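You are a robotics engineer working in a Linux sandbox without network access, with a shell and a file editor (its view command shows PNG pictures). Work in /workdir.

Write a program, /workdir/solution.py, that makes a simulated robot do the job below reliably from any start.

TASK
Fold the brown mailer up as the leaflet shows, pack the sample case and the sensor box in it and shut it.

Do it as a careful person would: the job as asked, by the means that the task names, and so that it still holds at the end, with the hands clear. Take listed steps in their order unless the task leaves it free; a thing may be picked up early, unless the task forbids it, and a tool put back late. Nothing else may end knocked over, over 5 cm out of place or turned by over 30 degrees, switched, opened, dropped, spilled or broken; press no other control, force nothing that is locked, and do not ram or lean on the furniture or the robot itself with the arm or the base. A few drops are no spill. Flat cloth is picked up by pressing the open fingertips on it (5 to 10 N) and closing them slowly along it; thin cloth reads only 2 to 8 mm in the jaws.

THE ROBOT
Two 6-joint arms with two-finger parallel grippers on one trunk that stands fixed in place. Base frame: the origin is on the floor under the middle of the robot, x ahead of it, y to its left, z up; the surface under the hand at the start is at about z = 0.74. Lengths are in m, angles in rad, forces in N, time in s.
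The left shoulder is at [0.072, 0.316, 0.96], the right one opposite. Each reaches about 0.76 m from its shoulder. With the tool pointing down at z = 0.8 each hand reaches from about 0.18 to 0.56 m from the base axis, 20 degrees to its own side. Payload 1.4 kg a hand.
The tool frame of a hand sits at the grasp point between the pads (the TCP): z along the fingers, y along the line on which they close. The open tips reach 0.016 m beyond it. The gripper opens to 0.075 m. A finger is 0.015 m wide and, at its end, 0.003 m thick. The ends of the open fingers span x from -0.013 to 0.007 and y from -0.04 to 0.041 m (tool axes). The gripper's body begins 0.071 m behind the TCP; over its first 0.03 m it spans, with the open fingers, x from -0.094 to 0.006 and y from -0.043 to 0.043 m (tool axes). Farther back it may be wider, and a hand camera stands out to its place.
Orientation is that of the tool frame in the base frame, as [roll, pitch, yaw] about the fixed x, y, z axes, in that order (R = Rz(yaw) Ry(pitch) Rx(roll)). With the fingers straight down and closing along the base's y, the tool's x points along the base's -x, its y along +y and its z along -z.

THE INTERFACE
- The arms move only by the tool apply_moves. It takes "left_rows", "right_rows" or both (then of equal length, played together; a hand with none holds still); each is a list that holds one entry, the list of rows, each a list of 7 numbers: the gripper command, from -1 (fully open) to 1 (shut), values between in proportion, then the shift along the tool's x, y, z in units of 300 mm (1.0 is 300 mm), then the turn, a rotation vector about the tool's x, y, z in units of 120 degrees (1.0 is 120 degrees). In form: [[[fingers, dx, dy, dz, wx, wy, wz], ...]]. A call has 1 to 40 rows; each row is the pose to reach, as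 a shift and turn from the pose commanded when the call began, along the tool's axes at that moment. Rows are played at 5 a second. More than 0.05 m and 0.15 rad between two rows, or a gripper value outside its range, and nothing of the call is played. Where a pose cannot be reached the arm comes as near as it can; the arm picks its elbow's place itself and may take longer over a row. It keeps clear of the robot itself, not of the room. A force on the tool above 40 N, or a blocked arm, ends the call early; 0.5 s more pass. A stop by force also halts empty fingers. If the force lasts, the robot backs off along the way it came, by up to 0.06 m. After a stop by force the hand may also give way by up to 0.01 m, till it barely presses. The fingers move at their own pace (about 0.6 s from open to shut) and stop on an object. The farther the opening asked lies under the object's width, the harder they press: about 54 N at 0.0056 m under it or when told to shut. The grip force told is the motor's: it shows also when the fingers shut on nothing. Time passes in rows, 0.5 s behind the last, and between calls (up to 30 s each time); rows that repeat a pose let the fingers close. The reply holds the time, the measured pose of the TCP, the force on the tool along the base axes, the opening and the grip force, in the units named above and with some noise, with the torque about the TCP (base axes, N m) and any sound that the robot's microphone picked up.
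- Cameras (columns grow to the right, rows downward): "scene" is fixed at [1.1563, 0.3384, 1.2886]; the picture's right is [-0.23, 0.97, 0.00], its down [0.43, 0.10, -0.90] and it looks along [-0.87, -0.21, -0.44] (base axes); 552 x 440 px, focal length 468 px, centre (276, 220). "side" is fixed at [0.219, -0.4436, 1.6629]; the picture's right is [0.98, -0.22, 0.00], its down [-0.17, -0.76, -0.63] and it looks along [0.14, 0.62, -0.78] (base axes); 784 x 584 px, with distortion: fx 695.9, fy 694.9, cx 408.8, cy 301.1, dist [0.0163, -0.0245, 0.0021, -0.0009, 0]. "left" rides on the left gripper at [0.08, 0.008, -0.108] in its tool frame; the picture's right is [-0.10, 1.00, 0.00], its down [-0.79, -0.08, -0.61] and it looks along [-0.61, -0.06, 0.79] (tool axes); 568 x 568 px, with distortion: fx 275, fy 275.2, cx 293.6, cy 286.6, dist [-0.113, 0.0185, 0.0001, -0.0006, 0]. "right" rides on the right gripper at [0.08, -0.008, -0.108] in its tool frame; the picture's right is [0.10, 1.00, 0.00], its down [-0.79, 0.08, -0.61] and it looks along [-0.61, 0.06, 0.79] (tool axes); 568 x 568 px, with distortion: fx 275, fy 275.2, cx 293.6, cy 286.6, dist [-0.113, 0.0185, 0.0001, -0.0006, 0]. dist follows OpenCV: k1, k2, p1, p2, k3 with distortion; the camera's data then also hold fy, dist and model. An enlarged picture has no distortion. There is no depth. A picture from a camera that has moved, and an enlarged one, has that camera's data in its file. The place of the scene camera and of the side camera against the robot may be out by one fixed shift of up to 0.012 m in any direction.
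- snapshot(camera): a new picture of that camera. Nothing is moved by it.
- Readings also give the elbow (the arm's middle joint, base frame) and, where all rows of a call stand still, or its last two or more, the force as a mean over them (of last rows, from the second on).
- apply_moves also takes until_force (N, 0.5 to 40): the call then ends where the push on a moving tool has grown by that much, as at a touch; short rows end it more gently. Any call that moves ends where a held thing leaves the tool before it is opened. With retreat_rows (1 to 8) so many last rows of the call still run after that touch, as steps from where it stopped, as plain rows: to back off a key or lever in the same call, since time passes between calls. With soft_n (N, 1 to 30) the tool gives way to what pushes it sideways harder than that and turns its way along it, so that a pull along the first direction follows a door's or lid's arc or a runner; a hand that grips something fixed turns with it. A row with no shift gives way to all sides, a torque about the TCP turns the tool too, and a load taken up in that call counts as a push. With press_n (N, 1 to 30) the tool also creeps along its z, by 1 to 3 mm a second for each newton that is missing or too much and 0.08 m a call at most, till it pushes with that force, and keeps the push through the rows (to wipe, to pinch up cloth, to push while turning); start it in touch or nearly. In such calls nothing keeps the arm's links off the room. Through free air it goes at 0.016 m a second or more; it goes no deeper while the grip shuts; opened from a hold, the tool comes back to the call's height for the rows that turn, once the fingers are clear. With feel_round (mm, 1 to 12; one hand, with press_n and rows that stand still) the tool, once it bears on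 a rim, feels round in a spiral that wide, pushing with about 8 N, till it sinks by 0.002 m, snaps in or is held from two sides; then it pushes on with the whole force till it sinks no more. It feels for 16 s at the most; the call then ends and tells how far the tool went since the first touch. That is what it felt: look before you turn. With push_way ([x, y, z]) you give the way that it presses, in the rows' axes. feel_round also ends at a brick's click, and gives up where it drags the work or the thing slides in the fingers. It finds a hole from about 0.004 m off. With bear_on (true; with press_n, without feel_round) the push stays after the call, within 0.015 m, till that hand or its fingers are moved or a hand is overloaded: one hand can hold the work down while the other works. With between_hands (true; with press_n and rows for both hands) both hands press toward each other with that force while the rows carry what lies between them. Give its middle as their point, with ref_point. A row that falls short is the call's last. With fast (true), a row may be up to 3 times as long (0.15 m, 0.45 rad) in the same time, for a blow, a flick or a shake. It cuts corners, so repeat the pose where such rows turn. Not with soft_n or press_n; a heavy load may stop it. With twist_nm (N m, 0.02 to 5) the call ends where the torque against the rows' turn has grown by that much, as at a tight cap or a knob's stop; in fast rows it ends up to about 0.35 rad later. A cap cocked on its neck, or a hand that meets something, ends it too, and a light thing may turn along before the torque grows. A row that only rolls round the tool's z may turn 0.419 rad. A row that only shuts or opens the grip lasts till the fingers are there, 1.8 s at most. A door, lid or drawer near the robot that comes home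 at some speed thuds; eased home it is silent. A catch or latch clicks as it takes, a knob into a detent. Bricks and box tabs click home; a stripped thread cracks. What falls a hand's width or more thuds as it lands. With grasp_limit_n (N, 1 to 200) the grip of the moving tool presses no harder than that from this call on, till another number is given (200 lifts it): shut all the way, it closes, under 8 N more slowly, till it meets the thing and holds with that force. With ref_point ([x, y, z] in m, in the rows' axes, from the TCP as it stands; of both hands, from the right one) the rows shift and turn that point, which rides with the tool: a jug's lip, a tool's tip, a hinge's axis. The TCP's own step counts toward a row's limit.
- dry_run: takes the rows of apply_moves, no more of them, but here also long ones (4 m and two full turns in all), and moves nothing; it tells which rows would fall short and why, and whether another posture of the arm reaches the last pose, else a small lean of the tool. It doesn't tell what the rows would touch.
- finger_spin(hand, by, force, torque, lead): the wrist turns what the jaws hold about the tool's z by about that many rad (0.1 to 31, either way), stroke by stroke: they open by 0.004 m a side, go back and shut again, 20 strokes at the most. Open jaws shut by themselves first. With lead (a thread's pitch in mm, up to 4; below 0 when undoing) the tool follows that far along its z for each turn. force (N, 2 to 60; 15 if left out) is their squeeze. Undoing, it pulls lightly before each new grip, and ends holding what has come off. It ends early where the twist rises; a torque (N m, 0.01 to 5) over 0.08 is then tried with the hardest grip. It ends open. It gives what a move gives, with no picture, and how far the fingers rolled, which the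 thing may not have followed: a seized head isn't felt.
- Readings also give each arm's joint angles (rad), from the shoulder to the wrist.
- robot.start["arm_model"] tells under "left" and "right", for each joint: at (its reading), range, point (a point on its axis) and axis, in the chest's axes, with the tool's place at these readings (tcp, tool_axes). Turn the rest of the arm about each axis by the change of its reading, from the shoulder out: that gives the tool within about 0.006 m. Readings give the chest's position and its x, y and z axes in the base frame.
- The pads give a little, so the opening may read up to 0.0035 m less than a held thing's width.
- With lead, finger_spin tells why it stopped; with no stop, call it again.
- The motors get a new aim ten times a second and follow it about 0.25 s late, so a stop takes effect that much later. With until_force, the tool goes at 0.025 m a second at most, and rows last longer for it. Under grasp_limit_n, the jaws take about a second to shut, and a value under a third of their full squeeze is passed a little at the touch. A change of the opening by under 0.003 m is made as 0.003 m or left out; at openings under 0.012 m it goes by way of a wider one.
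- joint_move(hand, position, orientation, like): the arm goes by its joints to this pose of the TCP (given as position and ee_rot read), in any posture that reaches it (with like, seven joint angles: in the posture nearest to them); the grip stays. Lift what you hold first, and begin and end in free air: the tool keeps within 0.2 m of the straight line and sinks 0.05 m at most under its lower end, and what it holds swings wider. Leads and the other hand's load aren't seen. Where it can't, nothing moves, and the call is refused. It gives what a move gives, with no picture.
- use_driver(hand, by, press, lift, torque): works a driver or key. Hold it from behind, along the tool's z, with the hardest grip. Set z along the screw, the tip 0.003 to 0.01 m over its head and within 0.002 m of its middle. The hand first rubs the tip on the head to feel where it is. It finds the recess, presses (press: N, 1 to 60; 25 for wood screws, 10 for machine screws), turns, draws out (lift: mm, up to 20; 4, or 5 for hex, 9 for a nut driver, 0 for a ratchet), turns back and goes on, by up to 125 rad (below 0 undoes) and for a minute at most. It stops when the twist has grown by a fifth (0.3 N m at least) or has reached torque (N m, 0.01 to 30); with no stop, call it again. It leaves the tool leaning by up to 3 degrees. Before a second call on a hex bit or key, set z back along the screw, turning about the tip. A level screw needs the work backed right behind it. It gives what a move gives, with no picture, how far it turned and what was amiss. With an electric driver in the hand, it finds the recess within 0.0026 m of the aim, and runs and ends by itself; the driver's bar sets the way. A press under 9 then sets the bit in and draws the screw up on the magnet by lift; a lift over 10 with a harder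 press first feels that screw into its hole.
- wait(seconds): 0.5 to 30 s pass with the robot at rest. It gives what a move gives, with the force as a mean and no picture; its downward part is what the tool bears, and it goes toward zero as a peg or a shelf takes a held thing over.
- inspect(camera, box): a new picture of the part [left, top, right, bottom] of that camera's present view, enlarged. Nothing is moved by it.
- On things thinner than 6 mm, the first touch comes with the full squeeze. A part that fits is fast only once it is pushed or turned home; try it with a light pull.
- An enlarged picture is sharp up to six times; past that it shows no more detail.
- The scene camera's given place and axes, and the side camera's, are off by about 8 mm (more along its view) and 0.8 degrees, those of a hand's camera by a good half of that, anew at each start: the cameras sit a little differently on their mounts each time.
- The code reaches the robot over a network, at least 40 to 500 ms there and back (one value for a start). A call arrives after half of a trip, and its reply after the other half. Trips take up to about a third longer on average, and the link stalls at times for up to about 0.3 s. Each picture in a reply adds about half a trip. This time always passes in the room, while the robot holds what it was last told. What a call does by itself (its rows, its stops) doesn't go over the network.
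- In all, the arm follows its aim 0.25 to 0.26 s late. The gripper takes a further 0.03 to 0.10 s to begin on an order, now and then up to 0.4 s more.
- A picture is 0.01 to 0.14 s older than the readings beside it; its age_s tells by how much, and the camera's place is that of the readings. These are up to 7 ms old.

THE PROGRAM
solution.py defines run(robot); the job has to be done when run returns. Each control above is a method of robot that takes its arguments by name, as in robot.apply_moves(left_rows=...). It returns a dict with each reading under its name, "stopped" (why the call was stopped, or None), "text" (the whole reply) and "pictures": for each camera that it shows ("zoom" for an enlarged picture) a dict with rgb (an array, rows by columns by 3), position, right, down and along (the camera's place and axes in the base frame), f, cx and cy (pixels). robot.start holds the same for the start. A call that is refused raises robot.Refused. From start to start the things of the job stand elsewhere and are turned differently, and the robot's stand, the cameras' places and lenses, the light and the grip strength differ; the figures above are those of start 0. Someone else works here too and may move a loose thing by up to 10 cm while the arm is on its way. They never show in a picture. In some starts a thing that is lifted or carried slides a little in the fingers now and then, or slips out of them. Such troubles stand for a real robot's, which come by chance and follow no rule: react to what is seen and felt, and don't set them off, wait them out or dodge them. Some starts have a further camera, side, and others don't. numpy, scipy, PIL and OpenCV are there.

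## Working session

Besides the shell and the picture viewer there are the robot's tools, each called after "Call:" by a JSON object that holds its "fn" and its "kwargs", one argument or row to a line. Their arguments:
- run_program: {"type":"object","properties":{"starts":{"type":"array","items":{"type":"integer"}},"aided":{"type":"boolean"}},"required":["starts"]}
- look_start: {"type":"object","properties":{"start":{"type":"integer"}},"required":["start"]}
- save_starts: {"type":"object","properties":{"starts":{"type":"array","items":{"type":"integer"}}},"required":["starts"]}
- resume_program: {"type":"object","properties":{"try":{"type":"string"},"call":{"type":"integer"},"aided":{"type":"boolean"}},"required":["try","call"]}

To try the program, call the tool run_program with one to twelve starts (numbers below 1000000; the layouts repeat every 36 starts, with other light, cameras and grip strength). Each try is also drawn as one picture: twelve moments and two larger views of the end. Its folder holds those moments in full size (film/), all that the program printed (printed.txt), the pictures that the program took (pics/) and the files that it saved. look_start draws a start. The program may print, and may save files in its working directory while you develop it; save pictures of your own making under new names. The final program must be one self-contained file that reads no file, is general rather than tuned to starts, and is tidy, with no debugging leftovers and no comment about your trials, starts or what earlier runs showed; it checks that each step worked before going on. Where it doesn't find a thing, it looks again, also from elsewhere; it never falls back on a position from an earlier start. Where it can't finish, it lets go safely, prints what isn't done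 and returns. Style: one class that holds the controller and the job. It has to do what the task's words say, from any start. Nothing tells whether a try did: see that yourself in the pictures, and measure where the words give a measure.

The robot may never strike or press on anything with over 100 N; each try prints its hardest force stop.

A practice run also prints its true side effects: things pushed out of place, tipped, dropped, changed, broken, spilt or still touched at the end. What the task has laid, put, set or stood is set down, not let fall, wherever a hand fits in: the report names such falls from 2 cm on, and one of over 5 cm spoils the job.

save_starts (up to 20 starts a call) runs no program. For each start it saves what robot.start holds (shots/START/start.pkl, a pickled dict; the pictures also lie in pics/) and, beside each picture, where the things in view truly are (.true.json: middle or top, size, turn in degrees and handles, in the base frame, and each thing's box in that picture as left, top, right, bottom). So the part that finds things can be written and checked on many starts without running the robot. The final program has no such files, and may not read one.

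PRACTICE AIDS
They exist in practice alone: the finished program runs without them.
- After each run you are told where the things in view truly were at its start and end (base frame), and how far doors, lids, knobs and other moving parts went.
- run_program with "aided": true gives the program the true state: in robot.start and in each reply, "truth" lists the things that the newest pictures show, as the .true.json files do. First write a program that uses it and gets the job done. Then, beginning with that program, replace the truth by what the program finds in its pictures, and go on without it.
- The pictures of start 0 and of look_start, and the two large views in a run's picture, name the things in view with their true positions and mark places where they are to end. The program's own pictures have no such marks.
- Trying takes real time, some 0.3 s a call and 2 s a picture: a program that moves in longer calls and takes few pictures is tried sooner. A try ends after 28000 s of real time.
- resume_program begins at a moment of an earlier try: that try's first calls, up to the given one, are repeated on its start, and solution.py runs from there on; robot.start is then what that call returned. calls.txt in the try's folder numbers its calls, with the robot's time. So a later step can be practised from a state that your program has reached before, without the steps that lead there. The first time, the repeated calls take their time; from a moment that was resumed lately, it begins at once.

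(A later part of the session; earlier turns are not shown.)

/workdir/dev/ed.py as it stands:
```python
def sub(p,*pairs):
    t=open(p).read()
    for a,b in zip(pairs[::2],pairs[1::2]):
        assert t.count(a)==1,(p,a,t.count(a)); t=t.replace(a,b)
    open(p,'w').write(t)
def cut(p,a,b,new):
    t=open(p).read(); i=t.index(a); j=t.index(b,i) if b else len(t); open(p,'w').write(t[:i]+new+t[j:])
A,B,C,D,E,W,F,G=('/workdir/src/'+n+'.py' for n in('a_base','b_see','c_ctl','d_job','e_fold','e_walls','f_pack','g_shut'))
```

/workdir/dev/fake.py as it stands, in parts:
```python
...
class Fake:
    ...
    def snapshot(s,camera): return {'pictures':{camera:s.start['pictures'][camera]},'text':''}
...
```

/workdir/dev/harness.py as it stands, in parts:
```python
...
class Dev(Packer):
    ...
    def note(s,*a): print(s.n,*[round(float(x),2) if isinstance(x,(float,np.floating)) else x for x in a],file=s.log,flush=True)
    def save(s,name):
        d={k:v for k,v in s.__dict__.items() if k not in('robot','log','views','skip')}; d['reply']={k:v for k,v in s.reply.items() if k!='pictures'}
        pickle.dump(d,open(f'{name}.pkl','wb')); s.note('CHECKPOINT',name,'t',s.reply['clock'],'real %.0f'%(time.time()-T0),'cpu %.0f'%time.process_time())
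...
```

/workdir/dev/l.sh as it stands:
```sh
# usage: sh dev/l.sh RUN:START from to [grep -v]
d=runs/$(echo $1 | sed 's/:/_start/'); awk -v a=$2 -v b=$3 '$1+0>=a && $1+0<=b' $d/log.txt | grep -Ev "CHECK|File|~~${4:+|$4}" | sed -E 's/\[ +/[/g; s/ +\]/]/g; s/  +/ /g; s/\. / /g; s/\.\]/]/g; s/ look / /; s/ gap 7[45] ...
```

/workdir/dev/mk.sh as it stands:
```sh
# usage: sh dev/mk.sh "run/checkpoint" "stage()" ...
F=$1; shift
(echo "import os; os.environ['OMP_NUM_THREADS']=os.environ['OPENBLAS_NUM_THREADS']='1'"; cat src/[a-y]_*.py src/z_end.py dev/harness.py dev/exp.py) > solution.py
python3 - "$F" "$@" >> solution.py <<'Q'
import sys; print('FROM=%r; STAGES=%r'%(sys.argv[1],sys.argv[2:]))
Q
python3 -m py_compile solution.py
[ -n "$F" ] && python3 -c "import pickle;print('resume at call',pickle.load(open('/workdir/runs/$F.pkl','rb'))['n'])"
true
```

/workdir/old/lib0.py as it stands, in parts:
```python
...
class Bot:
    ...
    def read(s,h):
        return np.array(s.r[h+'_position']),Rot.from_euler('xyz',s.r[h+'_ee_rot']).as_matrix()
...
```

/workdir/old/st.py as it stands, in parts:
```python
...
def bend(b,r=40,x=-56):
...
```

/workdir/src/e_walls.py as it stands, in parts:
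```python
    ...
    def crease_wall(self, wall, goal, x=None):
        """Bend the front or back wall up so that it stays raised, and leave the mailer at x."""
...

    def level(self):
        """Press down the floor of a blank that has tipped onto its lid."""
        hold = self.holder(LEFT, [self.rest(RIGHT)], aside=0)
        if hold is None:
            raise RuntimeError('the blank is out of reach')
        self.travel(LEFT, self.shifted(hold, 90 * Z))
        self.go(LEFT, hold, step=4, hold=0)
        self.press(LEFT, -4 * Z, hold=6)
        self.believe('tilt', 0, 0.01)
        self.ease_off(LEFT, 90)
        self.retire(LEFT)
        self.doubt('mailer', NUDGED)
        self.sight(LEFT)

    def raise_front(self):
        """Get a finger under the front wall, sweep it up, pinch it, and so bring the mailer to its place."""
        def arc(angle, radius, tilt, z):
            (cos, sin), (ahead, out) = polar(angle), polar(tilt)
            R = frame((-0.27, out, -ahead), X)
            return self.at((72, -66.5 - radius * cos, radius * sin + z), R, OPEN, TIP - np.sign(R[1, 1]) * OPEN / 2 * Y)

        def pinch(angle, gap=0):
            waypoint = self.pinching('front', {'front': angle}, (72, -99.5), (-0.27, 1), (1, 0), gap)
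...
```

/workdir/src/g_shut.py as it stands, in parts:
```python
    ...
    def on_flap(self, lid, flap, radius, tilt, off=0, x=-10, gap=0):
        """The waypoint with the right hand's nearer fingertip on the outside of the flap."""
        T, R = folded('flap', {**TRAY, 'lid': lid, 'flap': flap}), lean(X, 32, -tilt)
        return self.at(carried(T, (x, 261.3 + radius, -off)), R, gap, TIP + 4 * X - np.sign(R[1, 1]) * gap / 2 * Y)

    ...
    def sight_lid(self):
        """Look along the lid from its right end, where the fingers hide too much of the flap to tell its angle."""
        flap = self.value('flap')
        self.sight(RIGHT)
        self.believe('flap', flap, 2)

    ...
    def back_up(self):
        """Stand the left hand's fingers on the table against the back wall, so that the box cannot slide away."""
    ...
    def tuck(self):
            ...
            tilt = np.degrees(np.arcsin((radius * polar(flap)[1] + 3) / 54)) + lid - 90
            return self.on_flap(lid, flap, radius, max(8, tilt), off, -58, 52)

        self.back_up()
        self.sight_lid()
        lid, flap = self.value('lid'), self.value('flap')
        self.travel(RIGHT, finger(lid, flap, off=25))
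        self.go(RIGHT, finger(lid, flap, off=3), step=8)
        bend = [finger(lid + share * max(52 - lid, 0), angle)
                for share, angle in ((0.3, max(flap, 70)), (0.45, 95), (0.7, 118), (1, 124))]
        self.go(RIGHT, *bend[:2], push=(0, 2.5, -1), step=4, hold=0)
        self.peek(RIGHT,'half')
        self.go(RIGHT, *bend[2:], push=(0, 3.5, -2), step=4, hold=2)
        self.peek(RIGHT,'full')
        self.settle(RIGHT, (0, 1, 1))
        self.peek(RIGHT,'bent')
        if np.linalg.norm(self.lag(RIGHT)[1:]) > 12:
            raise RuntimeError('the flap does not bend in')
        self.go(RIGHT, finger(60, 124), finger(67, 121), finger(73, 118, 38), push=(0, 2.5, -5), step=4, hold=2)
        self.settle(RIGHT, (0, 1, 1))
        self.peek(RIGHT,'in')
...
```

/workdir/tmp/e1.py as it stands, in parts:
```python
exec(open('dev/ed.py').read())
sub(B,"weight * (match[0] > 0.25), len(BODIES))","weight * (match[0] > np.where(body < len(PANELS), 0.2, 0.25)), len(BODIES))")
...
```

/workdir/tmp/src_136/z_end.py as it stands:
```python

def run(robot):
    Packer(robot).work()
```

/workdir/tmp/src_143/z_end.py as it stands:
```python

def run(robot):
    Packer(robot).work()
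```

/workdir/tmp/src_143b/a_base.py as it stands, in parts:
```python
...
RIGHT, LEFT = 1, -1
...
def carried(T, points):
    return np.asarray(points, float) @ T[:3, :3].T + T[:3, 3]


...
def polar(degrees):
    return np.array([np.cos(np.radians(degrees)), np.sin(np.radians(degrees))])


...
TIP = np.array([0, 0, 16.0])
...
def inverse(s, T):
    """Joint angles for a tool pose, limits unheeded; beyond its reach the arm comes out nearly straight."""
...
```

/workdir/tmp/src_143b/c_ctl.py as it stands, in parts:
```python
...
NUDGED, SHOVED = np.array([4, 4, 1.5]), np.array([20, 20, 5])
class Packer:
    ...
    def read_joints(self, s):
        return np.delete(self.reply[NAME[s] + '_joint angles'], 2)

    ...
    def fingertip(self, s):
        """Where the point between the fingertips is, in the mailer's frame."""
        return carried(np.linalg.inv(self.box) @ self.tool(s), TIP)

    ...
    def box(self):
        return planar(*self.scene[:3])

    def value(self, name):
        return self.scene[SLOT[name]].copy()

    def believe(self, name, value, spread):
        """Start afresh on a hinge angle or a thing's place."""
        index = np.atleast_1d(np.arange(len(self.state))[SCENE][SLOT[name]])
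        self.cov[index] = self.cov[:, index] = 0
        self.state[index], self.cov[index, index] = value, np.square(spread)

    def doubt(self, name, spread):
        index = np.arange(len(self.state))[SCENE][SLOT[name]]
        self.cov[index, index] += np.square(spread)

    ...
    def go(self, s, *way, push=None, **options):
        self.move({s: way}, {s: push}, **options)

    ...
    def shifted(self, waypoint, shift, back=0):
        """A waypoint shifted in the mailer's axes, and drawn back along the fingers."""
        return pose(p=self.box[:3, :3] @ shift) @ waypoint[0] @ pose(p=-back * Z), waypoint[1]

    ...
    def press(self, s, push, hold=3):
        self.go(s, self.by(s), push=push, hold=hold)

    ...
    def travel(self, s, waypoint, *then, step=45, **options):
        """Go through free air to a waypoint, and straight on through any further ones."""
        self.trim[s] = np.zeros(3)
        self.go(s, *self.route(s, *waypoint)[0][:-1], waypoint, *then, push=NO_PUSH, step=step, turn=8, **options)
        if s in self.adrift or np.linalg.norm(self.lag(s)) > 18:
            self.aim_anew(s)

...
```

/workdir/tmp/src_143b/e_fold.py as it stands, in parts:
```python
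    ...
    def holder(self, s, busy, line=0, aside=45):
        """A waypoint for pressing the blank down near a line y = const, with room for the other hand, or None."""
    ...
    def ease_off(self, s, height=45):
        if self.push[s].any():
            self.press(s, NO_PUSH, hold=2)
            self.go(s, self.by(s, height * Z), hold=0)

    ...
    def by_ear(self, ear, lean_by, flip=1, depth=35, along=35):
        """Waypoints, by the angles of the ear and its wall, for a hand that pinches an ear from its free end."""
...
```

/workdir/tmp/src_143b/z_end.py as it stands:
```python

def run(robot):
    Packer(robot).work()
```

```bash
cd /workdir; W=190 sh dev/l.sh 143:207 520 660 "TIGHT|VIA"
```

```text
520 == let_go()
524 > left hand out of reach, approached as far as the arm can: row 3 (row 3: the arm would meet the robot's body; short by 0.006 m and 0.0 rad)
527 ANEW left [-2.1 5.3 -2.5]
528 == find_mailer()
546 l 0.91 d[-0.1 1.3 0.1] box[405.7 -1.7 -86.6] e[-2.3 0.3 -0.6] rw=89(-)
546 r 0.95 d[0.4 -0.6 0.1] box[406.4 -1.3 -86.6] e[-1.6 0.7 -0.6] rw=91!86(0.6)
546 l 0.87 d[-0.1 0.2 0] box[406.1 -1.4 -86.7] e[-1.9 0.6 -0.7] rw=91!86(-)
546 == attempt('shut',b.shut)
546 == tuck
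551 backed l err [-2.5 0.8 -3.7] gap 0.0 lid:34
552 r 0.91 d[-1.4 -0.9 -0] box[405.9 -2.6 -86.5] e[-1.1 -0.6 -0.5]
556 half r err [-4.6 37.4 47.8] gap 52.0 lid:8 flap:103 lw:54
558 full r err [-10.4 76.6 67.9] gap 52.6 box[405 -2 -82] lid:-18 flap:104 lw:54
562 bent r err [-10.4 71.7 68.9] gap 52.6 lid:-16 flap:102 lw:54
562 MISHAP the flap does not bend in ['shut', 'f', 'tuck']
586 r 0.97 d[0.1 -1.5 0] box[410 -27.1 -83.4] e[-1 -0.1 -0.4] lid=6(-) rw=51(0.9) lw=55(1.0)
586 l 0.88 d[-0.1 0.9 0] box[409.1 -27.3 -83.4] e[-1.9 -0.3 -0.4] rw=54(0.9)
586 l 0.86 d[0.1 0.2 0.1] box[409 -27.3 -83.4] e[-2 -0.3 -0.4]
592 slid r err [-0.2 -4.5 -2.5] gap 0.0 box[385 -1 -91] rw:59
596 r 0.78 d[-0.3 3.4 -0.1] box[384.5 -0.5 -91.5] e[0.5 0.5 -0.5] lid=6!-1(-) rw=47!53(0.5) lw=49!54(0.8)
598 l 0.69 d[0.1 2 -0.1] box[383.6 -0.3 -91.3] e[-0.4 0.7 -0.3] flap=59(0.3) rw=45!53(0.6) lw=48!54(0.4)
598 == fold_wings
601 r 0.75 d[1 1 0.1] box[383.4 0.7 -91.6] e[-0.6 1.7 -0.6] flap=55(0.3) rw=46!53(0.4) lw=44!54(0.7)
602 l 0.71 d[-0.9 2.9 -0] box[381.5 -0.1 -91.2] e[-2.5 0.9 -0.2] rw=43!53(0.6) lw=47!54(0.4)
604 pinch r err [0.8 -0.7 -5.2] gap 2.2 box[388 1 -91] rw:47 lw:53
604 pinch l err [-3.5 -1.3 -6.2] gap 2.0 rw:47 lw:53
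606 folded r err [1.9 -2.2 -6.1] gap 2.0 box[414 -1 -90] lid:-2 flap:72 rw:93 lw:94
608 lowered r err [1.9 -1.3 -2.5] gap 2.0 box[411 0 -90] rw:93 lw:93
610 == lower_lid
613 r 0.78 d[1.7 2.6 0.1] box[408.2 1.7 -90.5] e[-2.8 1.7 -0.5] lid=29(1.0) flap=70(0.7) rw=83(0.4) lw=90(-)
616 on r err [3.5 -2.2 -4.6] gap 0.0 flap:86
621 down r err [9.8 -6.8 -10.3] gap 0.0 lid:3 rw:53 lw:55
623 r 0.74 d[-0.8 -1.3 0.1] box[409.4 0.9 -90.4] e[-1.6 0.9 -0.4] lid=6(-) rw=83!53(0.5) lw=93!55(0.2)
623 == tuck
627 backed l err [-2 1.5 -4] gap 0.0 rw:53 lw:55
628 r 0.75 d[-0.4 -1.2 0] box[409.8 1.3 -89.7] e[-1.2 1.3 0.3] flap=60!72(0.9) rw=83!53(0.6) lw=95!55(0.0)
632 half r err [5.5 14.7 9] gap 52.4 lid:22 flap:103 rw:53 lw:55
634 full r err [2.7 31.5 14.2] gap 50.2 lid:18 flap:128 rw:53 lw:54
638 bent r err [3 29.4 12] gap 50.4 lid:20 flap:128 rw:53 lw:54
638 MISHAP the flap does not bend in ['shut', 'f', 'tuck']
```

```bash
cd /workdir; ls runs/143_start207/pics | grep png | head -40 | tr '\n' ' '; ls runs/143_start207/film
```

```text
585_right.png 587_right.png 589_right.png 591_right.png 595_left.png 597_left.png 599_left.png 601_left.png 608_right.png 612_right.png 614_right.png 618_right.png 626_right.png 628_right.png 630_right.png 633_right.png 636_left.png 638_left.png 640_left.png 642_left.png 649_right.png 653_right.png 655_left.png 658_right.png 659_left.png 663_right.png 665_right.png 671_right.png 674_right.png 679_right.png 681_right.png 686_right.png 690_right.png 692_right.png 696_right.png 704_right.png 706_right.png 709_right.png 711_right.png 714_left.png 00_0s.png
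01_42s.png
02_98s.png
03_155s.png
04_226s.png
05_344s.png
06_552s.png
07_757s.png
08_950s.png
09_1113s.png
10_1386s.png
11_1602s.png
```

```bash
cd /workdir; sed -n '545,565p' runs/143_start207/calls.txt; python3 - <<'Q'
from PIL import Image
d='/workdir/runs/143_start207/pics/'
ims=[Image.open(d+n).resize((450,450)) for n in('608_right.png','612_right.png','614_right.png')]
o=Image.new('RGB',(1350,450))
for i,m in enumerate(ims): o.paste(m,(450*i,0))
o.save('/workdir/tmp/a.png')
Q
```

```text
545 1255.1 s snapshot
546 1257.0 s apply_moves
547 1261.5 s apply_moves
548 1265.7 s apply_moves
549 1268.1 s apply_moves
550 1269.2 s apply_moves
551 1270.6 s apply_moves
552 1270.7 s snapshot
553 1274.9 s apply_moves
554 1276.3 s apply_moves
555 1278.7 s apply_moves
556 1278.7 s snapshot
557 1281.6 s apply_moves
558 1281.6 s snapshot
559 1282.8 s apply_moves
560 1284.0 s apply_moves
561 1285.2 s apply_moves
562 1285.2 s snapshot
563 1286.6 s apply_moves
564 1288.2 s apply_moves
565 1289.6 s apply_moves
```

View /workdir/tmp/a.png

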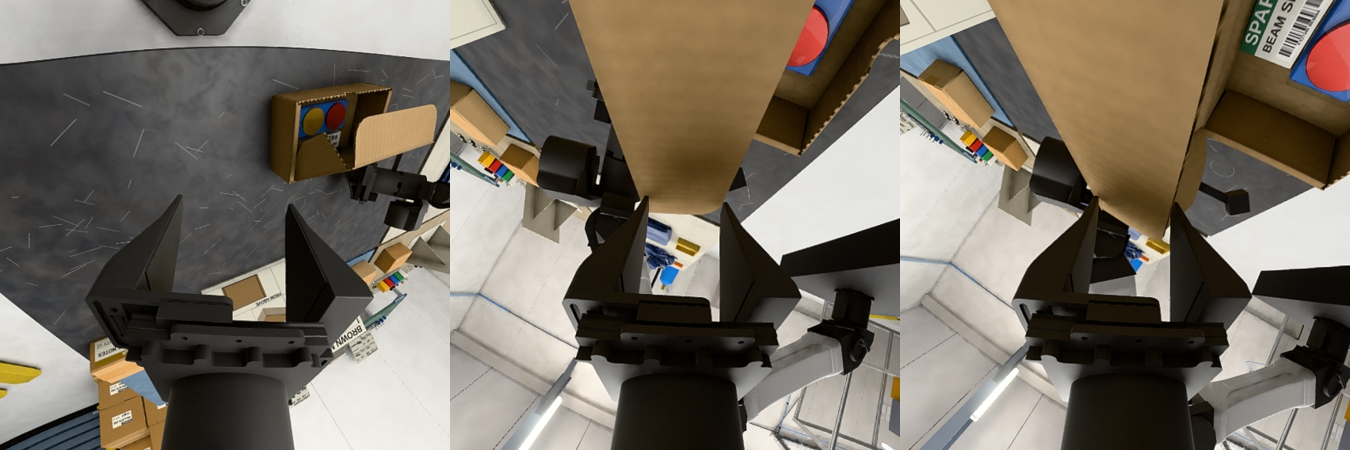

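```bash
cd /workdir; cat > dev/exp.py <<'Q'
def _probe(self):
    def finger(lid, flap, radius=42, off=0):
        tilt = np.degrees(np.arcsin((radius * polar(flap)[1] + 3) / 54)) + lid - 90
        return self.on_flap(lid, flap, radius, max(8, tilt), off, -58, 52)
    def rep(t):
        self.rep(RIGHT,t); self.note('   F',np.array(self.reply['right_force'])@self.box[:3,:3],'tip',self.fingertip(RIGHT),'q',np.degrees(self.read_joints(RIGHT)),'dq',np.degrees(inverse(RIGHT,self.sent[RIGHT])-self.read_joints(RIGHT)))
    self.back_up(); self.sight_lid()
    lid, flap = self.value('lid'), self.value('flap')
    self.travel(RIGHT, finger(lid, flap, off=25)); rep('hover')
    self.go(RIGHT, finger(lid, flap, off=3), step=8); rep('on')
    for sh,a in ((0.1,72),(0.2,72),(0.3,72),(0.35,80),(0.4,88),(0.45,95),(0.55,105)):
        self.go(RIGHT, finger(lid+sh*(52-lid), a), push=(0,2.5,-1), step=4, hold=0); rep(str((sh,a)))
Dev.probe=_probe
Q
sh dev/mk.sh "143_start207/find_mailer" "probe()"
```

```text
resume at call 546
```

Call:
{"fn": "resume_program", "kwargs": {
  "try": "143_start207",
  "call": 546,
  "aided": true
}}

```text
start 207: the program ran to its end; ended at 1280 s after 14 calls; force stops 0; side effects: mailer lid is still touched; mailer flap is still touched; mailer left side is still touched; picture: runs/144_start207/film.png
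truly, at the start (base frame, m): brown mailer middle [0.539, 0.043, 0.741], turned 94.0 degrees; sample case middle [0.388, 0.29, 0.749], turned -143.0 degrees; brown mailer inside top [0.535, 0.043, 0.743], turned 94.0 degrees; sensor box middle [0.537, -0.27, 0.75], turned 165.0 degrees; brown mailer tuck flap middle [0.249, 0.022, 0.741], turned to -0.0 degrees (shut 90.0, open 0.0); brown mailer right lid wing middle [0.333, 0.15, 0.741], turned to 0.0 degrees (shut 90.0, open 0.0); brown mailer lid middle [0.343, 0.029, 0.741], turned to 0.0 degrees (shut 90.0, open 0.0); brown mailer right back ear middle [0.432, 0.171, 0.741], turned to 0.0 degrees (shut 90.0, open 0.0); brown mailer back wall middle [0.44, 0.036, 0.741], turned to -0.0 degrees (shut 90.0, open 0.0); brown mailer left lid wing middle [0.35, -0.092, 0.741], turned to 0.0 degrees (shut 90.0, open 0.0); brown mailer left back ear middle [0.451, -0.099, 0.741], turned to 0.0 degrees (shut 90.0, open 0.0); brown mailer right outer wall middle [0.529, 0.184, 0.741], turned to 0.0 degrees (shut 90.0, open 0.0); brown mailer right wall top middle [0.526, 0.219, 0.741], turned to 0.0 degrees (shut 90.0, open 0.0); brown mailer right inner wall middle [0.524, 0.255, 0.741], turned to 0.0 degrees (shut 90.0, open 0.0)
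truly, at the end (base frame, m): brown mailer middle [0.408, -0.002, 0.741], turned -86.0 degrees; sample case middle [0.392, -0.003, 0.752], turned 95.0 degrees; brown mailer inside top [0.412, -0.002, 0.743], turned -86.0 degrees; brown mailer tuck flap middle [0.386, -0.004, 0.888], turned to 114.9 degrees (shut 90.0, open 0.0); brown mailer back wall middle [0.474, 0.003, 0.774], turned to 90.3 degrees (shut 90.0, open 0.0); brown mailer left lid wing middle [0.409, 0.097, 0.847], turned to 86.0 degrees (shut 90.0, open 0.0); brown mailer lid middle [0.437, 0.0, 0.86], turned to 34.2 degrees (shut 90.0, open 0.0); brown mailer left inner wall middle [0.4, 0.099, 0.774], turned to 86.3 degrees (shut 90.0, open 0.0); brown mailer left outer wall middle [0.4, 0.106, 0.774], turned to 89.6 degrees (shut 90.0, open 0.0); brown mailer left wall top middle [0.4, 0.103, 0.806], turned to 93.0 degrees (shut 90.0, open 0.0); brown mailer left front ear middle [0.363, 0.1, 0.773], turned to 89.6 degrees (shut 90.0, open 0.0); brown mailer front wall middle [0.341, -0.007, 0.774], turned to 89.5 degrees (shut 90.0, open 0.0); brown mailer right lid wing middle [0.423, -0.1, 0.847], turned to 85.9 degrees (shut 90.0, open 0.0); brown mailer right inner wall middle [0.415, -0.103, 0.774], turned to 86.3 degrees (shut 90.0, open 0.0); brown mailer right wall top middle [0.415, -0.107, 0.806], turned to 93.1 degrees (shut 90.0, open 0.0); brown mailer right outer wall middle [0.416, -0.11, 0.774], turned to 89.6 degrees (shut 90.0, open 0.0)
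truly, parts that move: brown mailer tuck flap turns from 90 (shut) to 0 (open) degrees: -0 at the start, -0 to 114.9 on the way, 114.9 at the end; brown mailer right lid wing turns from 90 (shut) to 0 (open) degrees: 0 at the start, 0 to 86.1 on the way, 85.9 at the end; brown mailer lid turns from 90 (shut) to 0 (open) degrees: 0 at the start, 0 to 34.8 on the way, 34.2 at the end; brown mailer right back ear turns from 90 (shut) to 0 (open) degrees: 0 at the start, 0 to 0 on the way, 0 at the end; brown mailer back wall turns from 90 (shut) to 0 (open) degrees: -0 at the start, -0 to 90.3 on the way, 90.3 at the end; brown mailer left lid wing turns from 90 (shut) to 0 (open) degrees: 0 at the start, 0 to 86.2 on the way, 86 at the end; brown mailer left back ear turns from 90 (shut) to 0 (open) degrees: 0 at the start, 0 to 0 on the way, 0 at the end; brown mailer right outer wall turns from 90 (shut) to 0 (open) degrees: 0 at the start, 0 to 89.6 on the way, 89.6 at the end
```

```bash
cd /workdir; sed -E 's/\[ +/[/g; s/  +/ /g' runs/144_start207/log.txt | cut -c1-190
```

```text
546 == probe()
550 backed l err [-1.5 1.7 -3.9] gap 0.0 lid:34 rw:86
551 look r 0.90 d[-1.1 0.2 -0. ] box[406.3 -2.5 -86.8] e[-1.7 -0.5 -0.8] rw=90!86(0.8)
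552 hover r err [-0.7 -2.8 -2.4] gap 52.0 lid:34 rw:86
552 F [4.8 -5.3 -2. ] tip [-62.1 -33. 187.7] q [46.5 25.6 84.4 42.1 72.1 -51.1] dq [0.1 1. -0.9 -1. 0.9 -0.6]
553 on r err [2.6 -2.9 -0.6] gap 52.0 lid:34 rw:86
553 F [0.3 -1.6 3.2] tip [-58.8 -26. 168.7] q [45.5 27.1 86.5 39. 71.9 -51.8] dq [-0.4 1.4 0.8 -1.6 -0.9 -0.5]
554 (0.1, 72) r err [1.1 0.7 -1. ] gap 52.0 lid:34 flap:82 rw:86
554 F [-1.8 1.5 2.6] tip [-59.8 -23.9 163.1] q [45.5 27.1 88.1 36.4 72.5 -51.8] dq [-0.4 0.7 0.5 -2.4 1.3 -0.3]
555 (0.2, 72) r err [2. 6.4 0.2] gap 52.0 lid:33 flap:87 rw:86
555 F [-3.5 3.6 1.4] tip [-59.5 -21.3 160.8] q [45.8 26.5 89.6 34.2 73.4 -51.1] dq [0.1 -0.8 0.2 -1.2 1.4 0.1]
556 (0.3, 72) r err [1.7 9.2 3.1] gap 52.0 lid:33 flap:88 rw:86
556 F [-4.1 5.3 2.1] tip [-59.7 -20.9 160.5] q [45.9 26.5 89.7 34. 73.5 -51.1] dq [0.2 -1.1 1.3 -1.9 1.4 0.3]
557 (0.35, 80) r err [1.9 10.9 4.2] gap 52.0 lid:33 flap:96 rw:86
557 F [0.2 0.6 5. ] tip [-60. -18.4 155. ] q [45.7 26.6 91.5 31.3 73.8 -51.1] dq [0. 2. 0.3 -0.6 0.9 -0.1]
558 (0.4, 88) r err [1.8 12.1 6.1] gap 52.0 lid:34 flap:103 rw:86
558 F [0.6 -1.2 5.1] tip [-59.9 -15. 150.1] q [45.6 27.3 91.6 30.4 74.3 -51.4] dq [-0. 1.7 1.3 -1.6 1. -1. ]
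559 (0.45, 95) r err [1.4 10.2 5.9] gap 52.0 lid:34 flap:108 rw:86
559 F [1. -1.3 5.8] tip [-60.3 -14.6 144.7] q [45.6 27.6 92.4 29.2 74.5 -51.9] dq [-0.3 1.7 1.2 -1.8 1.2 -0.9]
560 (0.55, 105) r err [-0.6 9.7 8.1] gap 52.0 lid:34 flap:115 rw:86
560 F [5.1 -8.1 1.7] tip [-62. -10.8 138.7] q [45.1 28.9 91.9 28.5 73.3 -52.4] dq [-0.6 2.1 -0.7 -1.5 -0.1 -0.7]
560 CHECKPOINT probe t 1279.6 real 58 cpu 1
```

```bash
cd /workdir; python3 - <<'Q'
t=open('dev/exp.py').read()
i=t.index("    for sh,a in"); j=t.index("Dev.probe")
t=t[:i]+"""    self.go(RIGHT, finger(lid+.3*(52-lid), max(flap,70)), finger(lid+.45*(52-lid), 95), push=(0,2.5,-1), step=4, hold=0); rep('half')
    self.note(self.reply['text'][:900]); self.note('sent',carried(np.linalg.inv(self.box)@self.sent[RIGHT],TIP),'push',self.push[RIGHT])
    self.robot.snapshot(camera='scene'); self.robot.snapshot(camera='left')
"""+t[j:]
open('dev/exp.py','w').write(t)
Q
sh dev/mk.sh "143_start207/find_mailer" "probe()"
```

```text
resume at call 546
```

Call:
{"fn": "resume_program", "kwargs": {
  "try": "143_start207",
  "call": 546,
  "aided": true
}}

```text
start 207: the program ran to its end; ended at 1275 s after 10 calls; force stops 0; side effects: mailer flap is still touched; mailer left side is still touched; picture: runs/145_start207/film.png
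truly, at the start (base frame, m): brown mailer middle [0.539, 0.043, 0.741], turned 94.0 degrees; sample case middle [0.388, 0.29, 0.749], turned -143.0 degrees; brown mailer inside top [0.535, 0.043, 0.743], turned 94.0 degrees; sensor box middle [0.537, -0.27, 0.75], turned 165.0 degrees; brown mailer tuck flap middle [0.249, 0.022, 0.741], turned to -0.0 degrees (shut 90.0, open 0.0); brown mailer right lid wing middle [0.333, 0.15, 0.741], turned to 0.0 degrees (shut 90.0, open 0.0); brown mailer lid middle [0.343, 0.029, 0.741], turned to 0.0 degrees (shut 90.0, open 0.0); brown mailer right back ear middle [0.432, 0.171, 0.741], turned to 0.0 degrees (shut 90.0, open 0.0); brown mailer back wall middle [0.44, 0.036, 0.741], turned to -0.0 degrees (shut 90.0, open 0.0); brown mailer left lid wing middle [0.35, -0.092, 0.741], turned to 0.0 degrees (shut 90.0, open 0.0); brown mailer left back ear middle [0.451, -0.099, 0.741], turned to 0.0 degrees (shut 90.0, open 0.0); brown mailer right outer wall middle [0.529, 0.184, 0.741], turned to 0.0 degrees (shut 90.0, open 0.0); brown mailer right wall top middle [0.526, 0.219, 0.741], turned to 0.0 degrees (shut 90.0, open 0.0); brown mailer right inner wall middle [0.524, 0.255, 0.741], turned to 0.0 degrees (shut 90.0, open 0.0)
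truly, at the end (base frame, m): brown mailer middle [0.408, -0.002, 0.741], turned -86.0 degrees; sample case middle [0.392, -0.003, 0.752], turned 95.0 degrees; brown mailer inside top [0.412, -0.002, 0.743], turned -86.0 degrees; sensor box middle [0.446, -0.003, 0.753], turned -86.0 degrees; brown mailer tuck flap middle [0.387, -0.003, 0.894], turned to 107.9 degrees (shut 90.0, open 0.0); brown mailer back wall middle [0.474, 0.003, 0.774], turned to 90.1 degrees (shut 90.0, open 0.0); brown mailer left lid wing middle [0.411, 0.098, 0.85], turned to 84.7 degrees (shut 90.0, open 0.0); brown mailer lid middle [0.439, 0.0, 0.862], turned to 32.0 degrees (shut 90.0, open 0.0); brown mailer left inner wall middle [0.4, 0.099, 0.774], turned to 86.3 degrees (shut 90.0, open 0.0); brown mailer left outer wall middle [0.4, 0.106, 0.774], turned to 89.6 degrees (shut 90.0, open 0.0); brown mailer left wall top middle [0.4, 0.103, 0.806], turned to 93.0 degrees (shut 90.0, open 0.0); brown mailer front wall middle [0.341, -0.007, 0.774], turned to 89.5 degrees (shut 90.0, open 0.0); brown mailer right lid wing middle [0.426, -0.1, 0.85], turned to 84.6 degrees (shut 90.0, open 0.0); brown mailer right inner wall middle [0.415, -0.103, 0.774], turned to 86.3 degrees (shut 90.0, open 0.0); brown mailer right outer wall middle [0.416, -0.11, 0.774], turned to 89.6 degrees (shut 90.0, open 0.0); brown mailer right wall top middle [0.415, -0.107, 0.806], turned to 93.1 degrees (shut 90.0, open 0.0)
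truly, parts that move: brown mailer tuck flap turns from 90 (shut) to 0 (open) degrees: -0 at the start, -0 to 107.9 on the way, 107.9 at the end; brown mailer right lid wing turns from 90 (shut) to 0 (open) degrees: 0 at the start, 0 to 86 on the way, 84.6 at the end; brown mailer lid turns from 90 (shut) to 0 (open) degrees: 0 at the start, 0 to 34.5 on the way, 32 at the end; brown mailer right back ear turns from 90 (shut) to 0 (open) degrees: 0 at the start, 0 to 0 on the way, 0 at the end; brown mailer back wall turns from 90 (shut) to 0 (open) degrees: -0 at the start, -0 to 90.3 on the way, 90.1 at the end; brown mailer left lid wing turns from 90 (shut) to 0 (open) degrees: 0 at the start, 0 to 86 on the way, 84.7 at the end; brown mailer left back ear turns from 90 (shut) to 0 (open) degrees: 0 at the start, 0 to 0 on the way, 0 at the end; brown mailer right outer wall turns from 90 (shut) to 0 (open) degrees: 0 at the start, 0 to 89.6 on the way, 89.6 at the end
```

```bash
cd /workdir; sed -E 's/\[ +/[/g; s/  +/ /g' runs/145_start207/log.txt | cut -c1-250; ls runs/145_start207/pics
```

```text
546 == probe()
550 backed l err [-1.4 2.1 -3. ] gap 0.0 lid:34 rw:86
551 look r 0.91 d[-1. 0.1 -0. ] box[406.4 -2.5 -86.7] e[-1.6 -0.5 -0.7] rw=90!86(0.8)
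552 hover r err [-1. -2.4 -1.3] gap 52.0 lid:34 rw:86
552 F [5.8 -6.4 -1.6] tip [-62.4 -32.6 188.8] q [46.5 25.5 84.4 42. 72.1 -51.1] dq [0.1 1.1 -0.9 -0.9 0.9 -0.7]
553 on r err [-0.3 -5.9 6.2] gap 51.8 lid:32 rw:85
553 F [-0.8 -0.6 6.5] tip [-61.7 -29. 175.4] q [45.8 26.5 86. 39.7 71.4 -51.7] dq [-0.6 2. 1.3 -2.3 -0.4 -0.7]
554 half r err [-2.4 11.6 9.2] gap 52.0 lid:32 flap:107 rw:85
554 F [0.8 -0.8 6.6] tip [-64.2 -13.2 147.9] q [45.9 27.5 92.2 28.7 74.6 -52.3] dq [-0.3 1.9 1.4 -1.3 1. -0.5]
554 clock: 1274.9
left_position: [0.4768, 0.0631, 0.7524]
left_ee_rot: [-2.456, -0.049, -3.004]
left_force: [2.6, 1.1, 13.4]
left_moment: [-0.2, 0.05, -0.13]
left_finger_gap: 0.0
left_finger_force: 38.4
left_joint angles: [0.271, 1.019, 0.0, 1.419, 0.429, 0.934, 0.517]
left_elbow: [0.2962, 0.2338, 1.098]
right_position: [0.3932, 0.0587, 0.9037]
right_ee_rot: [-2.816, 0.524, -1.262]
right_force: [-0.8, -0.8, 6.6]
right_moment: [-0.04, 0.16, 0.02]
right_finger_gap: 0.052
right_finger_force: 0.6
right_joint angles: [0.801, 0.48, 0.0, 1.609, 0.501, 1.302, -0.913]
right_elbow: [0.159, -0.1981, 1.1939]
right joints allow a turn about the tool's z of: [3.142, -1.047]
chest position: [-0.0004, -0.0002, 0.9601]
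chest axes: [[1.0, 0.0, 0.0003], [0.0, 1.0, 0.0], [-0.0003, 0.0, 1.0]]
554 sent [-62.4 -5.9 128.3] push [2.5 0.1 -1. ]
556 CHECKPOINT probe t 1274.9 real 20 cpu 1
609_right.json
609_right.png
613_scene.json
613_scene.png
614_left.json
614_left.png
```

```bash
cd /workdir; : > dev/exp.py; python3 - <<'Q'
exec(open('dev/ed.py').read())
sub(G,"""        self.travel(RIGHT, finger(lid, flap, off=25))
        self.go(RIGHT, finger(lid, flap, off=3), step=8)
""","""        radius = np.interp(lid + flap, (88, 105), (42, 34))
        self.travel(RIGHT, finger(lid, flap, radius, 25))
        self.go(RIGHT, finger(lid, flap, radius, 3), step=8)
        self.rep(RIGHT,'on')
""")
sub(G,"""        bend = [finger(lid + share * max(52 - lid, 0), angle)
                for share, angle in ((0.3, max(flap, 70)), (0.45, 95), (0.7, 118), (1, 124))]
""","""        bend = [finger(lid + share * max(52 - lid, 0), angle)
                for share, angle in ((0.3, 70), (0.45, 95), (0.7, 118), (1, 124)) if angle > flap + 5]
""")
sub(G,"self.go(RIGHT, *bend[:2], push=(0, 2.5, -1)","self.go(RIGHT, *bend[:-2], push=(0, 2.5, -1)","self.go(RIGHT, *bend[2:], push=(0, 3.5, -2)","self.go(RIGHT, *bend[-2:], push=(0, 3.5, -2)")
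sub(G,"if angle > flap + 5]","if angle > min(flap + 5, 90)]")
Q
sh dev/mk.sh "143_start207/find_mailer" "attempt('shut',b.shut,2)"
```

```text
resume at call 546
```

Call:
{"fn": "resume_program", "kwargs": {
  "try": "143_start207",
  "call": 546,
  "aided": true
}}

```text
start 207: the program ran to its end; ended at 1307 s after 32 calls; force stops 0; side effects: none; picture: runs/146_start207/film.png
truly, at the start (base frame, m): brown mailer middle [0.539, 0.043, 0.741], turned 94.0 degrees; sample case middle [0.388, 0.29, 0.749], turned -143.0 degrees; brown mailer inside top [0.535, 0.043, 0.743], turned 94.0 degrees; sensor box middle [0.537, -0.27, 0.75], turned 165.0 degrees; brown mailer tuck flap middle [0.249, 0.022, 0.741], turned to -0.0 degrees (shut 90.0, open 0.0); brown mailer right lid wing middle [0.333, 0.15, 0.741], turned to 0.0 degrees (shut 90.0, open 0.0); brown mailer lid middle [0.343, 0.029, 0.741], turned to 0.0 degrees (shut 90.0, open 0.0); brown mailer right back ear middle [0.432, 0.171, 0.741], turned to 0.0 degrees (shut 90.0, open 0.0); brown mailer back wall middle [0.44, 0.036, 0.741], turned to -0.0 degrees (shut 90.0, open 0.0); brown mailer left lid wing middle [0.35, -0.092, 0.741], turned to 0.0 degrees (shut 90.0, open 0.0); brown mailer left back ear middle [0.451, -0.099, 0.741], turned to 0.0 degrees (shut 90.0, open 0.0); brown mailer right outer wall middle [0.529, 0.184, 0.741], turned to 0.0 degrees (shut 90.0, open 0.0); brown mailer right wall top middle [0.526, 0.219, 0.741], turned to 0.0 degrees (shut 90.0, open 0.0); brown mailer right inner wall middle [0.524, 0.255, 0.741], turned to 0.0 degrees (shut 90.0, open 0.0)
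truly, at the end (base frame, m): brown mailer middle [0.401, -0.006, 0.741], turned -84.0 degrees; sample case middle [0.386, -0.008, 0.752], turned 97.0 degrees; sensor box middle [0.44, -0.006, 0.753], turned -83.0 degrees; brown mailer right wall top middle [0.413, -0.11, 0.806], turned to 93.1 degrees (shut 90.0, open 0.0); brown mailer left wall top middle [0.389, 0.099, 0.806], turned to 93.0 degrees (shut 90.0, open 0.0); brown mailer right outer wall middle [0.413, -0.114, 0.774], turned to 89.6 degrees (shut 90.0, open 0.0); brown mailer right lid wing middle [0.411, -0.103, 0.78], turned to 89.1 degrees (shut 90.0, open 0.0); brown mailer right inner wall middle [0.412, -0.107, 0.774], turned to 86.3 degrees (shut 90.0, open 0.0); brown mailer left outer wall middle [0.389, 0.102, 0.774], turned to 89.6 degrees (shut 90.0, open 0.0); brown mailer left lid wing middle [0.39, 0.091, 0.78], turned to 89.1 degrees (shut 90.0, open 0.0); brown mailer left inner wall middle [0.39, 0.095, 0.774], turned to 86.3 degrees (shut 90.0, open 0.0); brown mailer lid middle [0.401, -0.006, 0.804], turned to 90.9 degrees (shut 90.0, open 0.0); brown mailer front wall middle [0.334, -0.013, 0.774], turned to 89.2 degrees (shut 90.0, open 0.0); brown mailer tuck flap middle [0.337, -0.013, 0.773], turned to 88.7 degrees (shut 90.0, open 0.0); brown mailer back wall middle [0.466, 0.001, 0.774], turned to 91.1 degrees (shut 90.0, open 0.0)
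truly, parts that move: brown mailer tuck flap turns from 90 (shut) to 0 (open) degrees: -0 at the start, -0 to 129.3 on the way, 88.7 at the end; brown mailer right lid wing turns from 90 (shut) to 0 (open) degrees: 0 at the start, 0 to 89.1 on the way, 89.1 at the end; brown mailer lid turns from 90 (shut) to 0 (open) degrees: 0 at the start, 0 to 90.9 on the way, 90.9 at the end; brown mailer right back ear turns from 90 (shut) to 0 (open) degrees: 0 at the start, 0 to 0 on the way, 0 at the end; brown mailer back wall turns from 90 (shut) to 0 (open) degrees: -0 at the start, -0 to 91.2 on the way, 91.1 at the end; brown mailer left lid wing turns from 90 (shut) to 0 (open) degrees: 0 at the start, 0 to 89.1 on the way, 89.1 at the end; brown mailer left back ear turns from 90 (shut) to 0 (open) degrees: 0 at the start, 0 to 0 on the way, 0 at the end; brown mailer right outer wall turns from 90 (shut) to 0 (open) degrees: 0 at the start, 0 to 89.6 on the way, 89.6 at the end
```

```bash
cd /workdir; W=170 sh dev/l.sh 146:207 520 660 "TIGHT|VIA" | head -30; sh dev/mk.sh "142_start204/mishap460" "let_go()" "find_mailer()" "attempt('shut',b.shut,2)"
```

```text
546 == attempt('shut',b.shut,2)
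546 == tuck
550 backed l err [-1.5 1.7 -3.9] gap 0.0 lid:34 rw:86
551 r 0.90 d[-1 0.2 -0] box[406.4 -2.5 -86.8] e[-1.6 -0.5 -0.8] rw=90!86(0.8)
553 on r err [2.9 -3 -1] gap 52.0 lid:34 rw:86
555 half r err [2.8 7.7 5.2] gap 52.0 flap:104
557 full r err [0.5 3.8 3] gap 52.2 lid:45 flap:128
561 bent r err [0.8 4.2 -0.3] gap 52.2 lid:46 flap:129
566 in r err [0.1 8.2 3.8] gap 52.8 lid:65 flap:128
569 pressed r err [2.4 5.4 -4.7] box[401 -6 -84] lid:91 flap:89
577 r 0.95 d[-3.4 -4.3 0.1] box[400.2 -4.4 -84.6] e[-0.8 1.6 -0.6] lid=92(1.0) flap=90(-)
578 l 0.95 d[-1.2 2.9 -0] box[399.1 -5.6 -84.3] e[-1.9 0.4 -0.3]
resume at call 460
```

Call:
{"fn": "resume_program", "kwargs": {
  "try": "142_start204",
  "call": 460,
  "aided": true
}}

```text
start 204: the program ran to its end; ended at 1170 s after 56 calls; force stops 0; side effects: none; picture: runs/147_start204/film.png
truly, at the start (base frame, m): brown mailer middle [0.375, -0.133, 0.741], turned 33.0 degrees; sample case middle [0.352, 0.318, 0.749], turned -15.0 degrees; brown mailer inside top [0.373, -0.129, 0.743], turned 33.0 degrees; sensor box middle [0.329, -0.409, 0.75], turned 6.0 degrees; brown mailer left front ear middle [0.315, -0.288, 0.741], turned to -0.0 degrees (shut 90.0, open 0.0); brown mailer lid middle [0.268, 0.032, 0.741], turned to 0.0 degrees (shut 90.0, open 0.0); brown mailer tuck flap middle [0.217, 0.111, 0.741], turned to -0.0 degrees (shut 90.0, open 0.0); brown mailer right lid wing middle [0.369, 0.099, 0.741], turned to 0.0 degrees (shut 90.0, open 0.0); brown mailer left outer wall middle [0.256, -0.209, 0.741], turned to 0.0 degrees (shut 90.0, open 0.0); brown mailer left wall top middle [0.226, -0.229, 0.741], turned to 0.0 degrees (shut 90.0, open 0.0); brown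 mailer back wall middle [0.321, -0.049, 0.741], turned to -0.0 degrees (shut 90.0, open 0.0); brown mailer front wall middle [0.429, -0.216, 0.741], turned to 0.0 degrees (shut 90.0, open 0.0); brown mailer left inner wall middle [0.197, -0.248, 0.741], turned to 0.0 degrees (shut 90.0, open 0.0); brown mailer left lid wing middle [0.165, -0.033, 0.741], turned to 0.0 degrees (shut 90.0, open 0.0); brown mailer right back ear middle [0.435, 0.023, 0.741], turned to 0.0 degrees (shut 90.0, open 0.0); brown mailer left back ear middle [0.208, -0.124, 0.741], turned to 0.0 degrees (shut 90.0, open 0.0)
truly, at the end (base frame, m): brown mailer middle [0.401, -0.006, 0.741], turned -86.0 degrees; sample case middle [0.38, -0.018, 0.752], turned -83.0 degrees; sensor box middle [0.435, -0.014, 0.753], turned 95.0 degrees; brown mailer right wall top middle [0.408, -0.111, 0.806], turned to 93.3 degrees (shut 90.0, open 0.0); brown mailer left wall top middle [0.395, 0.099, 0.806], turned to 93.1 degrees (shut 90.0, open 0.0); brown mailer right outer wall middle [0.408, -0.114, 0.774], turned to 89.6 degrees (shut 90.0, open 0.0); brown mailer right front ear middle [0.371, -0.113, 0.773], turned to 89.6 degrees (shut 90.0, open 0.0); brown mailer right lid wing middle [0.407, -0.103, 0.78], turned to 89.1 degrees (shut 90.0, open 0.0); brown mailer right inner wall middle [0.407, -0.107, 0.774], turned to 86.1 degrees (shut 90.0, open 0.0); brown mailer left outer wall middle [0.394, 0.102, 0.774], turned to 89.6 degrees (shut 90.0, open 0.0); brown mailer left lid wing middle [0.395, 0.091, 0.78], turned to 89.1 degrees (shut 90.0, open 0.0); brown mailer left front ear middle [0.358, 0.097, 0.773], turned to 89.6 degrees (shut 90.0, open 0.0); brown mailer right back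 ear middle [0.443, -0.109, 0.772], turned to 89.6 degrees (shut 90.0, open 0.0); brown mailer left inner wall middle [0.395, 0.095, 0.774], turned to 86.3 degrees (shut 90.0, open 0.0); brown mailer left back ear middle [0.431, 0.101, 0.772], turned to 89.6 degrees (shut 90.0, open 0.0); brown mailer lid middle [0.401, -0.006, 0.804], turned to 90.9 degrees (shut 90.0, open 0.0)
truly, parts that move: brown mailer left front ear turns from 90 (shut) to 0 (open) degrees: -0 at the start, -0 to 132.9 on the way, 89.6 at the end; brown mailer lid turns from 90 (shut) to 0 (open) degrees: 0 at the start, -2.1 to 90.9 on the way, 90.9 at the end; brown mailer tuck flap turns from 90 (shut) to 0 (open) degrees: -0 at the start, -0.1 to 121.6 on the way, 88.7 at the end; brown mailer right lid wing turns from 90 (shut) to 0 (open) degrees: 0 at the start, 0 to 93.8 on the way, 89.1 at the end; brown mailer left outer wall turns from 90 (shut) to 0 (open) degrees: 0 at the start, 0 to 104.6 on the way, 89.6 at the end; brown mailer left wall top turns from 90 (shut) to 0 (open) degrees: 0 at the start, 0 to 98.2 on the way, 93.1 at the end; brown mailer back wall turns from 90 (shut) to 0 (open) degrees: -0 at the start, -0.4 to 92 on the way, 91.1 at the end; brown mailer front wall turns from 90 (shut) to 0 (open) degrees: 0 at the start, 0 to 92 on the way, 89.2 at the end
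```

```bash
cd /workdir; W=170 sh dev/l.sh 147:204 460 660 "TIGHT|VIA" | head -40
```

```text
460 == let_go()
464 ROUTE lacks right 12.2
465 ROUTE lacks right 6.62
466 == find_mailer()
484 l 0.85 d[0.5 0 0] box[406.6 0.9 -88.4] e[1.6 0.9 -0.4] lid=56(0.8) flap=45(0.7)
484 r 0.83 d[-0.4 -0.2 0.1] box[406.6 0.6 -88.3] e[1.6 0.6 -0.3]
484 r 0.82 d[-0.2 0.5 0.1] box[406.3 0.4 -88.4] e[1.3 0.4 -0.4]
484 == attempt('shut',b.shut,2)
484 == tuck
488 backed l err [-0.5 1.7 -3] gap 0.0 box[405 0 -88]
489 r 0.88 d[0.2 -0.8 0.1] box[406.5 0.7 -88.2] e[1.5 0.7 -0.2]
491 on r err [0.9 -2.9 -1.6] gap 52.0 flap:48
493 half r err [1.4 -7.6 -3] gap 52.2 lid:60 flap:86
495 full r err [2 -9 -4.2] gap 52.6 lid:62 flap:118
499 bent r err [1.4 -5.6 -1] gap 52.4 lid:60 flap:122
504 in r err [1.2 -0.5 -1.9] gap 52.6 lid:75 flap:120
507 pressed r err [7.1 9.4 -2.5] box[402 -6 -87] lid:91 flap:89
515 r 0.95 d[-5.6 -2.5 0.1] box[403.6 -4.2 -87.1] e[2.6 1.8 -1.1] lid=92(1.0) flap=90(-)
516 l 0.92 d[-1.5 1.7 -0] box[403.1 -5.4 -86.8] e[2.1 0.6 -0.8]
```

```bash
cd /workdir; W=170 sh dev/l.sh 142:184 222 330 "TIGHT|VIA" | head -40; sh dev/mk.sh "142_start184/mishap232" "let_go()" "find_mailer()" "attempt('fold',b.fold_tray,2)"
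```

```text
223 over l err [-0.2 -3.6 -4.3] gap 68.1 rfe:88 ro:46 lo:34
228 press l err [3.9 2.3 3.6] gap 67.6 rfe:88 ro:46 lfe:92 lo:34
230 INJECTED ['fold_tray', 'stand_walls', 'crank', 'face', 'travel']
232 STOPPED False False [-36.5 -43.8 58.5] [5.7 6.6 9.2]
232 MISHAP injected ['f', 'fold_tray', 'f', 'stand_walls', 'crank', 'face', 'travel', 'go', 'move', 'play']
256 r 0.87 d[-0 -0.3 -0.2] box[370.2 -6.7 -90] e[-2.8 -0.7 0] front=56!53(0.8) rfe=68(0.9) ro=45(0.6) lfe=63!66(-) lo=41(0.9) TILT21
256 l 0.85 d[0.2 -0.4 0] box[370.3 -6.5 -90] e[-2.7 -0.5 -0] rfe=66(-) lfe=68(1.0) lbe=59!63(1.0) TILT21
256 l 0.90 d[0 0.3 0] box[370.2 -6.5 -90] e[-2.8 -0.5 -0] front=52(1.0) lfe=72!66(-) TILT21
256 == fold_tray
263 l 0.50 d[0.5 4.8 0.1] box[370 -6.3 -89.1] e[-4 -0.3 0.9] front=85!53(0.8) back=-2(-) lfe=72!66(0.2) lo=48!40(-)
264 MISHAP the back wall is out of reach ['f', 'fold_tray', 'crease_wall', 'crank', 'crease_wall', 'crank']
284 l 0.48 d[-0.2 -0.9 -0] box[370.1 -5.5 -90.5] e[-3.9 0.5 -0.5] front=1!53(-) rfe=-0!67(-) ro=4!46(-) ri=1!10(0.1) lfe=72!66(0.0) lbe=60!63(1.0) lo=2!40(0.0) lr=1!4(-) 
284 r 0.51 d[0 0 0.1] box[369.9 -5.6 -90.4] e[-4.1 0.4 -0.4] front=1!53(-) rfe=-0!67(0.0) ro=4!46(0.0) ri=1!10(0.0) lfe=72!66(-) lo=3!40(-) lr=1!4(-) li=1!12(0.2)
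284 l 0.65 d[-0.1 0.1 0.1] box[369.9 -5.7 -90.3] e[-4.1 0.3 -0.3] front=1!53(0.0) rfe=-1!67(0.1) ro=4!46(-) rr=1(-) ri=1!10(0.2) lfe=72!66(-) lo=3!40(-) lr=1!4(-) li=1!12
302 l 0.52 d[-0 0.2 -0.1] box[368.8 -4.2 -89.9] e[-5.2 1.8 0.1] front=-1!53(-) rfe=67(-) ro=52!46(0.2) ri=9(0.0) lfe=72!66(-) lbe=60!63(0.9) lo=52!40(0.4) lr=-4!4(-) li=-
302 r 0.48 d[-0.7 -0.3 -0] box[369.1 -4.8 -90] e[-4.9 1.2 0] front=-1!53(-) rbe=63(0.5) ro=50!46(0.3) rr=-1!4(-) ri=6!10(0.2) lfe=72!66(-) lbe=60!63(0.7) lo=52!40(0.2) lr
302 l 0.56 d[0.1 0.4 -0.2] box[368.9 -4.7 -90] e[-5.1 1.3 0] front=-4!53(0.0) back=-2!22(-) rbe=66(0.9) ro=50!46(0.2) rr=-1!4(-) ri=6!10(0.0) lfe=72!66(-) lbe=63(0.9) lo=
302 MISHAP cannot find the mailer ['find_mailer']
322 l 0.50 d[0.3 -0.2 0.1] box[369.5 -5.6 -90.2] e[-4.5 0.4 -0.2] front=102!53(0.2) rfe=72!67(-) ro=88!46(-) rr=92!4(0.0) ri=91!10(0.3) lfe=74!66(0.1) lbe=60!63(1.0) lo=8
322 r 0.48 d[-0.3 -0.3 0.1] box[369.6 -5.9 -90.1] e[-4.4 0.1 -0.1] front=102!53(0.3) rfe=70(0.4) ro=86!46(0.2) rr=95!4(0.3) ri=90!10(-) lfe=74!66(-) lo=81!40(-) lr=92!4(0
322 l 0.56 d[-0 0 0.2] box[369.7 -6 -90.1] e[-4.3 -0 -0.1] front=102!53(0.2) rfe=70!67(-) ro=86!46(0.2) rr=95!4(0.0) ri=89!10(0.2) lfe=74!66(-) lo=79!40(0.1) lr=92!4(0.4)
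resume at call 232
```

```bash
cd /workdir; python3 - <<'Q'
exec(open('dev/ed.py').read())
cut(W,'    def level(self):','    def raise_front(self):','''    def level(self):
        """Press down the floor of a blank that has tipped onto its lid, and bend the lid up too far to tip it again."""
        pinch = self.by_ear(('back ear', RIGHT), 20)
        hold = self.holder(LEFT, [pinch(75), pinch(91, 88)], line=-98)
        if hold is None:
            raise RuntimeError('the blank is out of reach')
        self.travel(LEFT, self.shifted(hold, 110 * Z))
        self.go(LEFT, hold, step=4, hold=0)
        self.press(LEFT, -12 * Z, hold=6)
        self.rep(LEFT,'level'); self.note(self.fingertip(LEFT))
        self.believe('tilt', 0, 0.01)
        self.doubt('mailer', NUDGED)
        self.crease_wall('back', 82)
        self.ease_off(LEFT, 90)

''')
Q
sh dev/mk.sh "142_start184/mishap232" "let_go()" "find_mailer()" "attempt('fold',b.fold_tray,2)"
```

```text
resume at call 232
```

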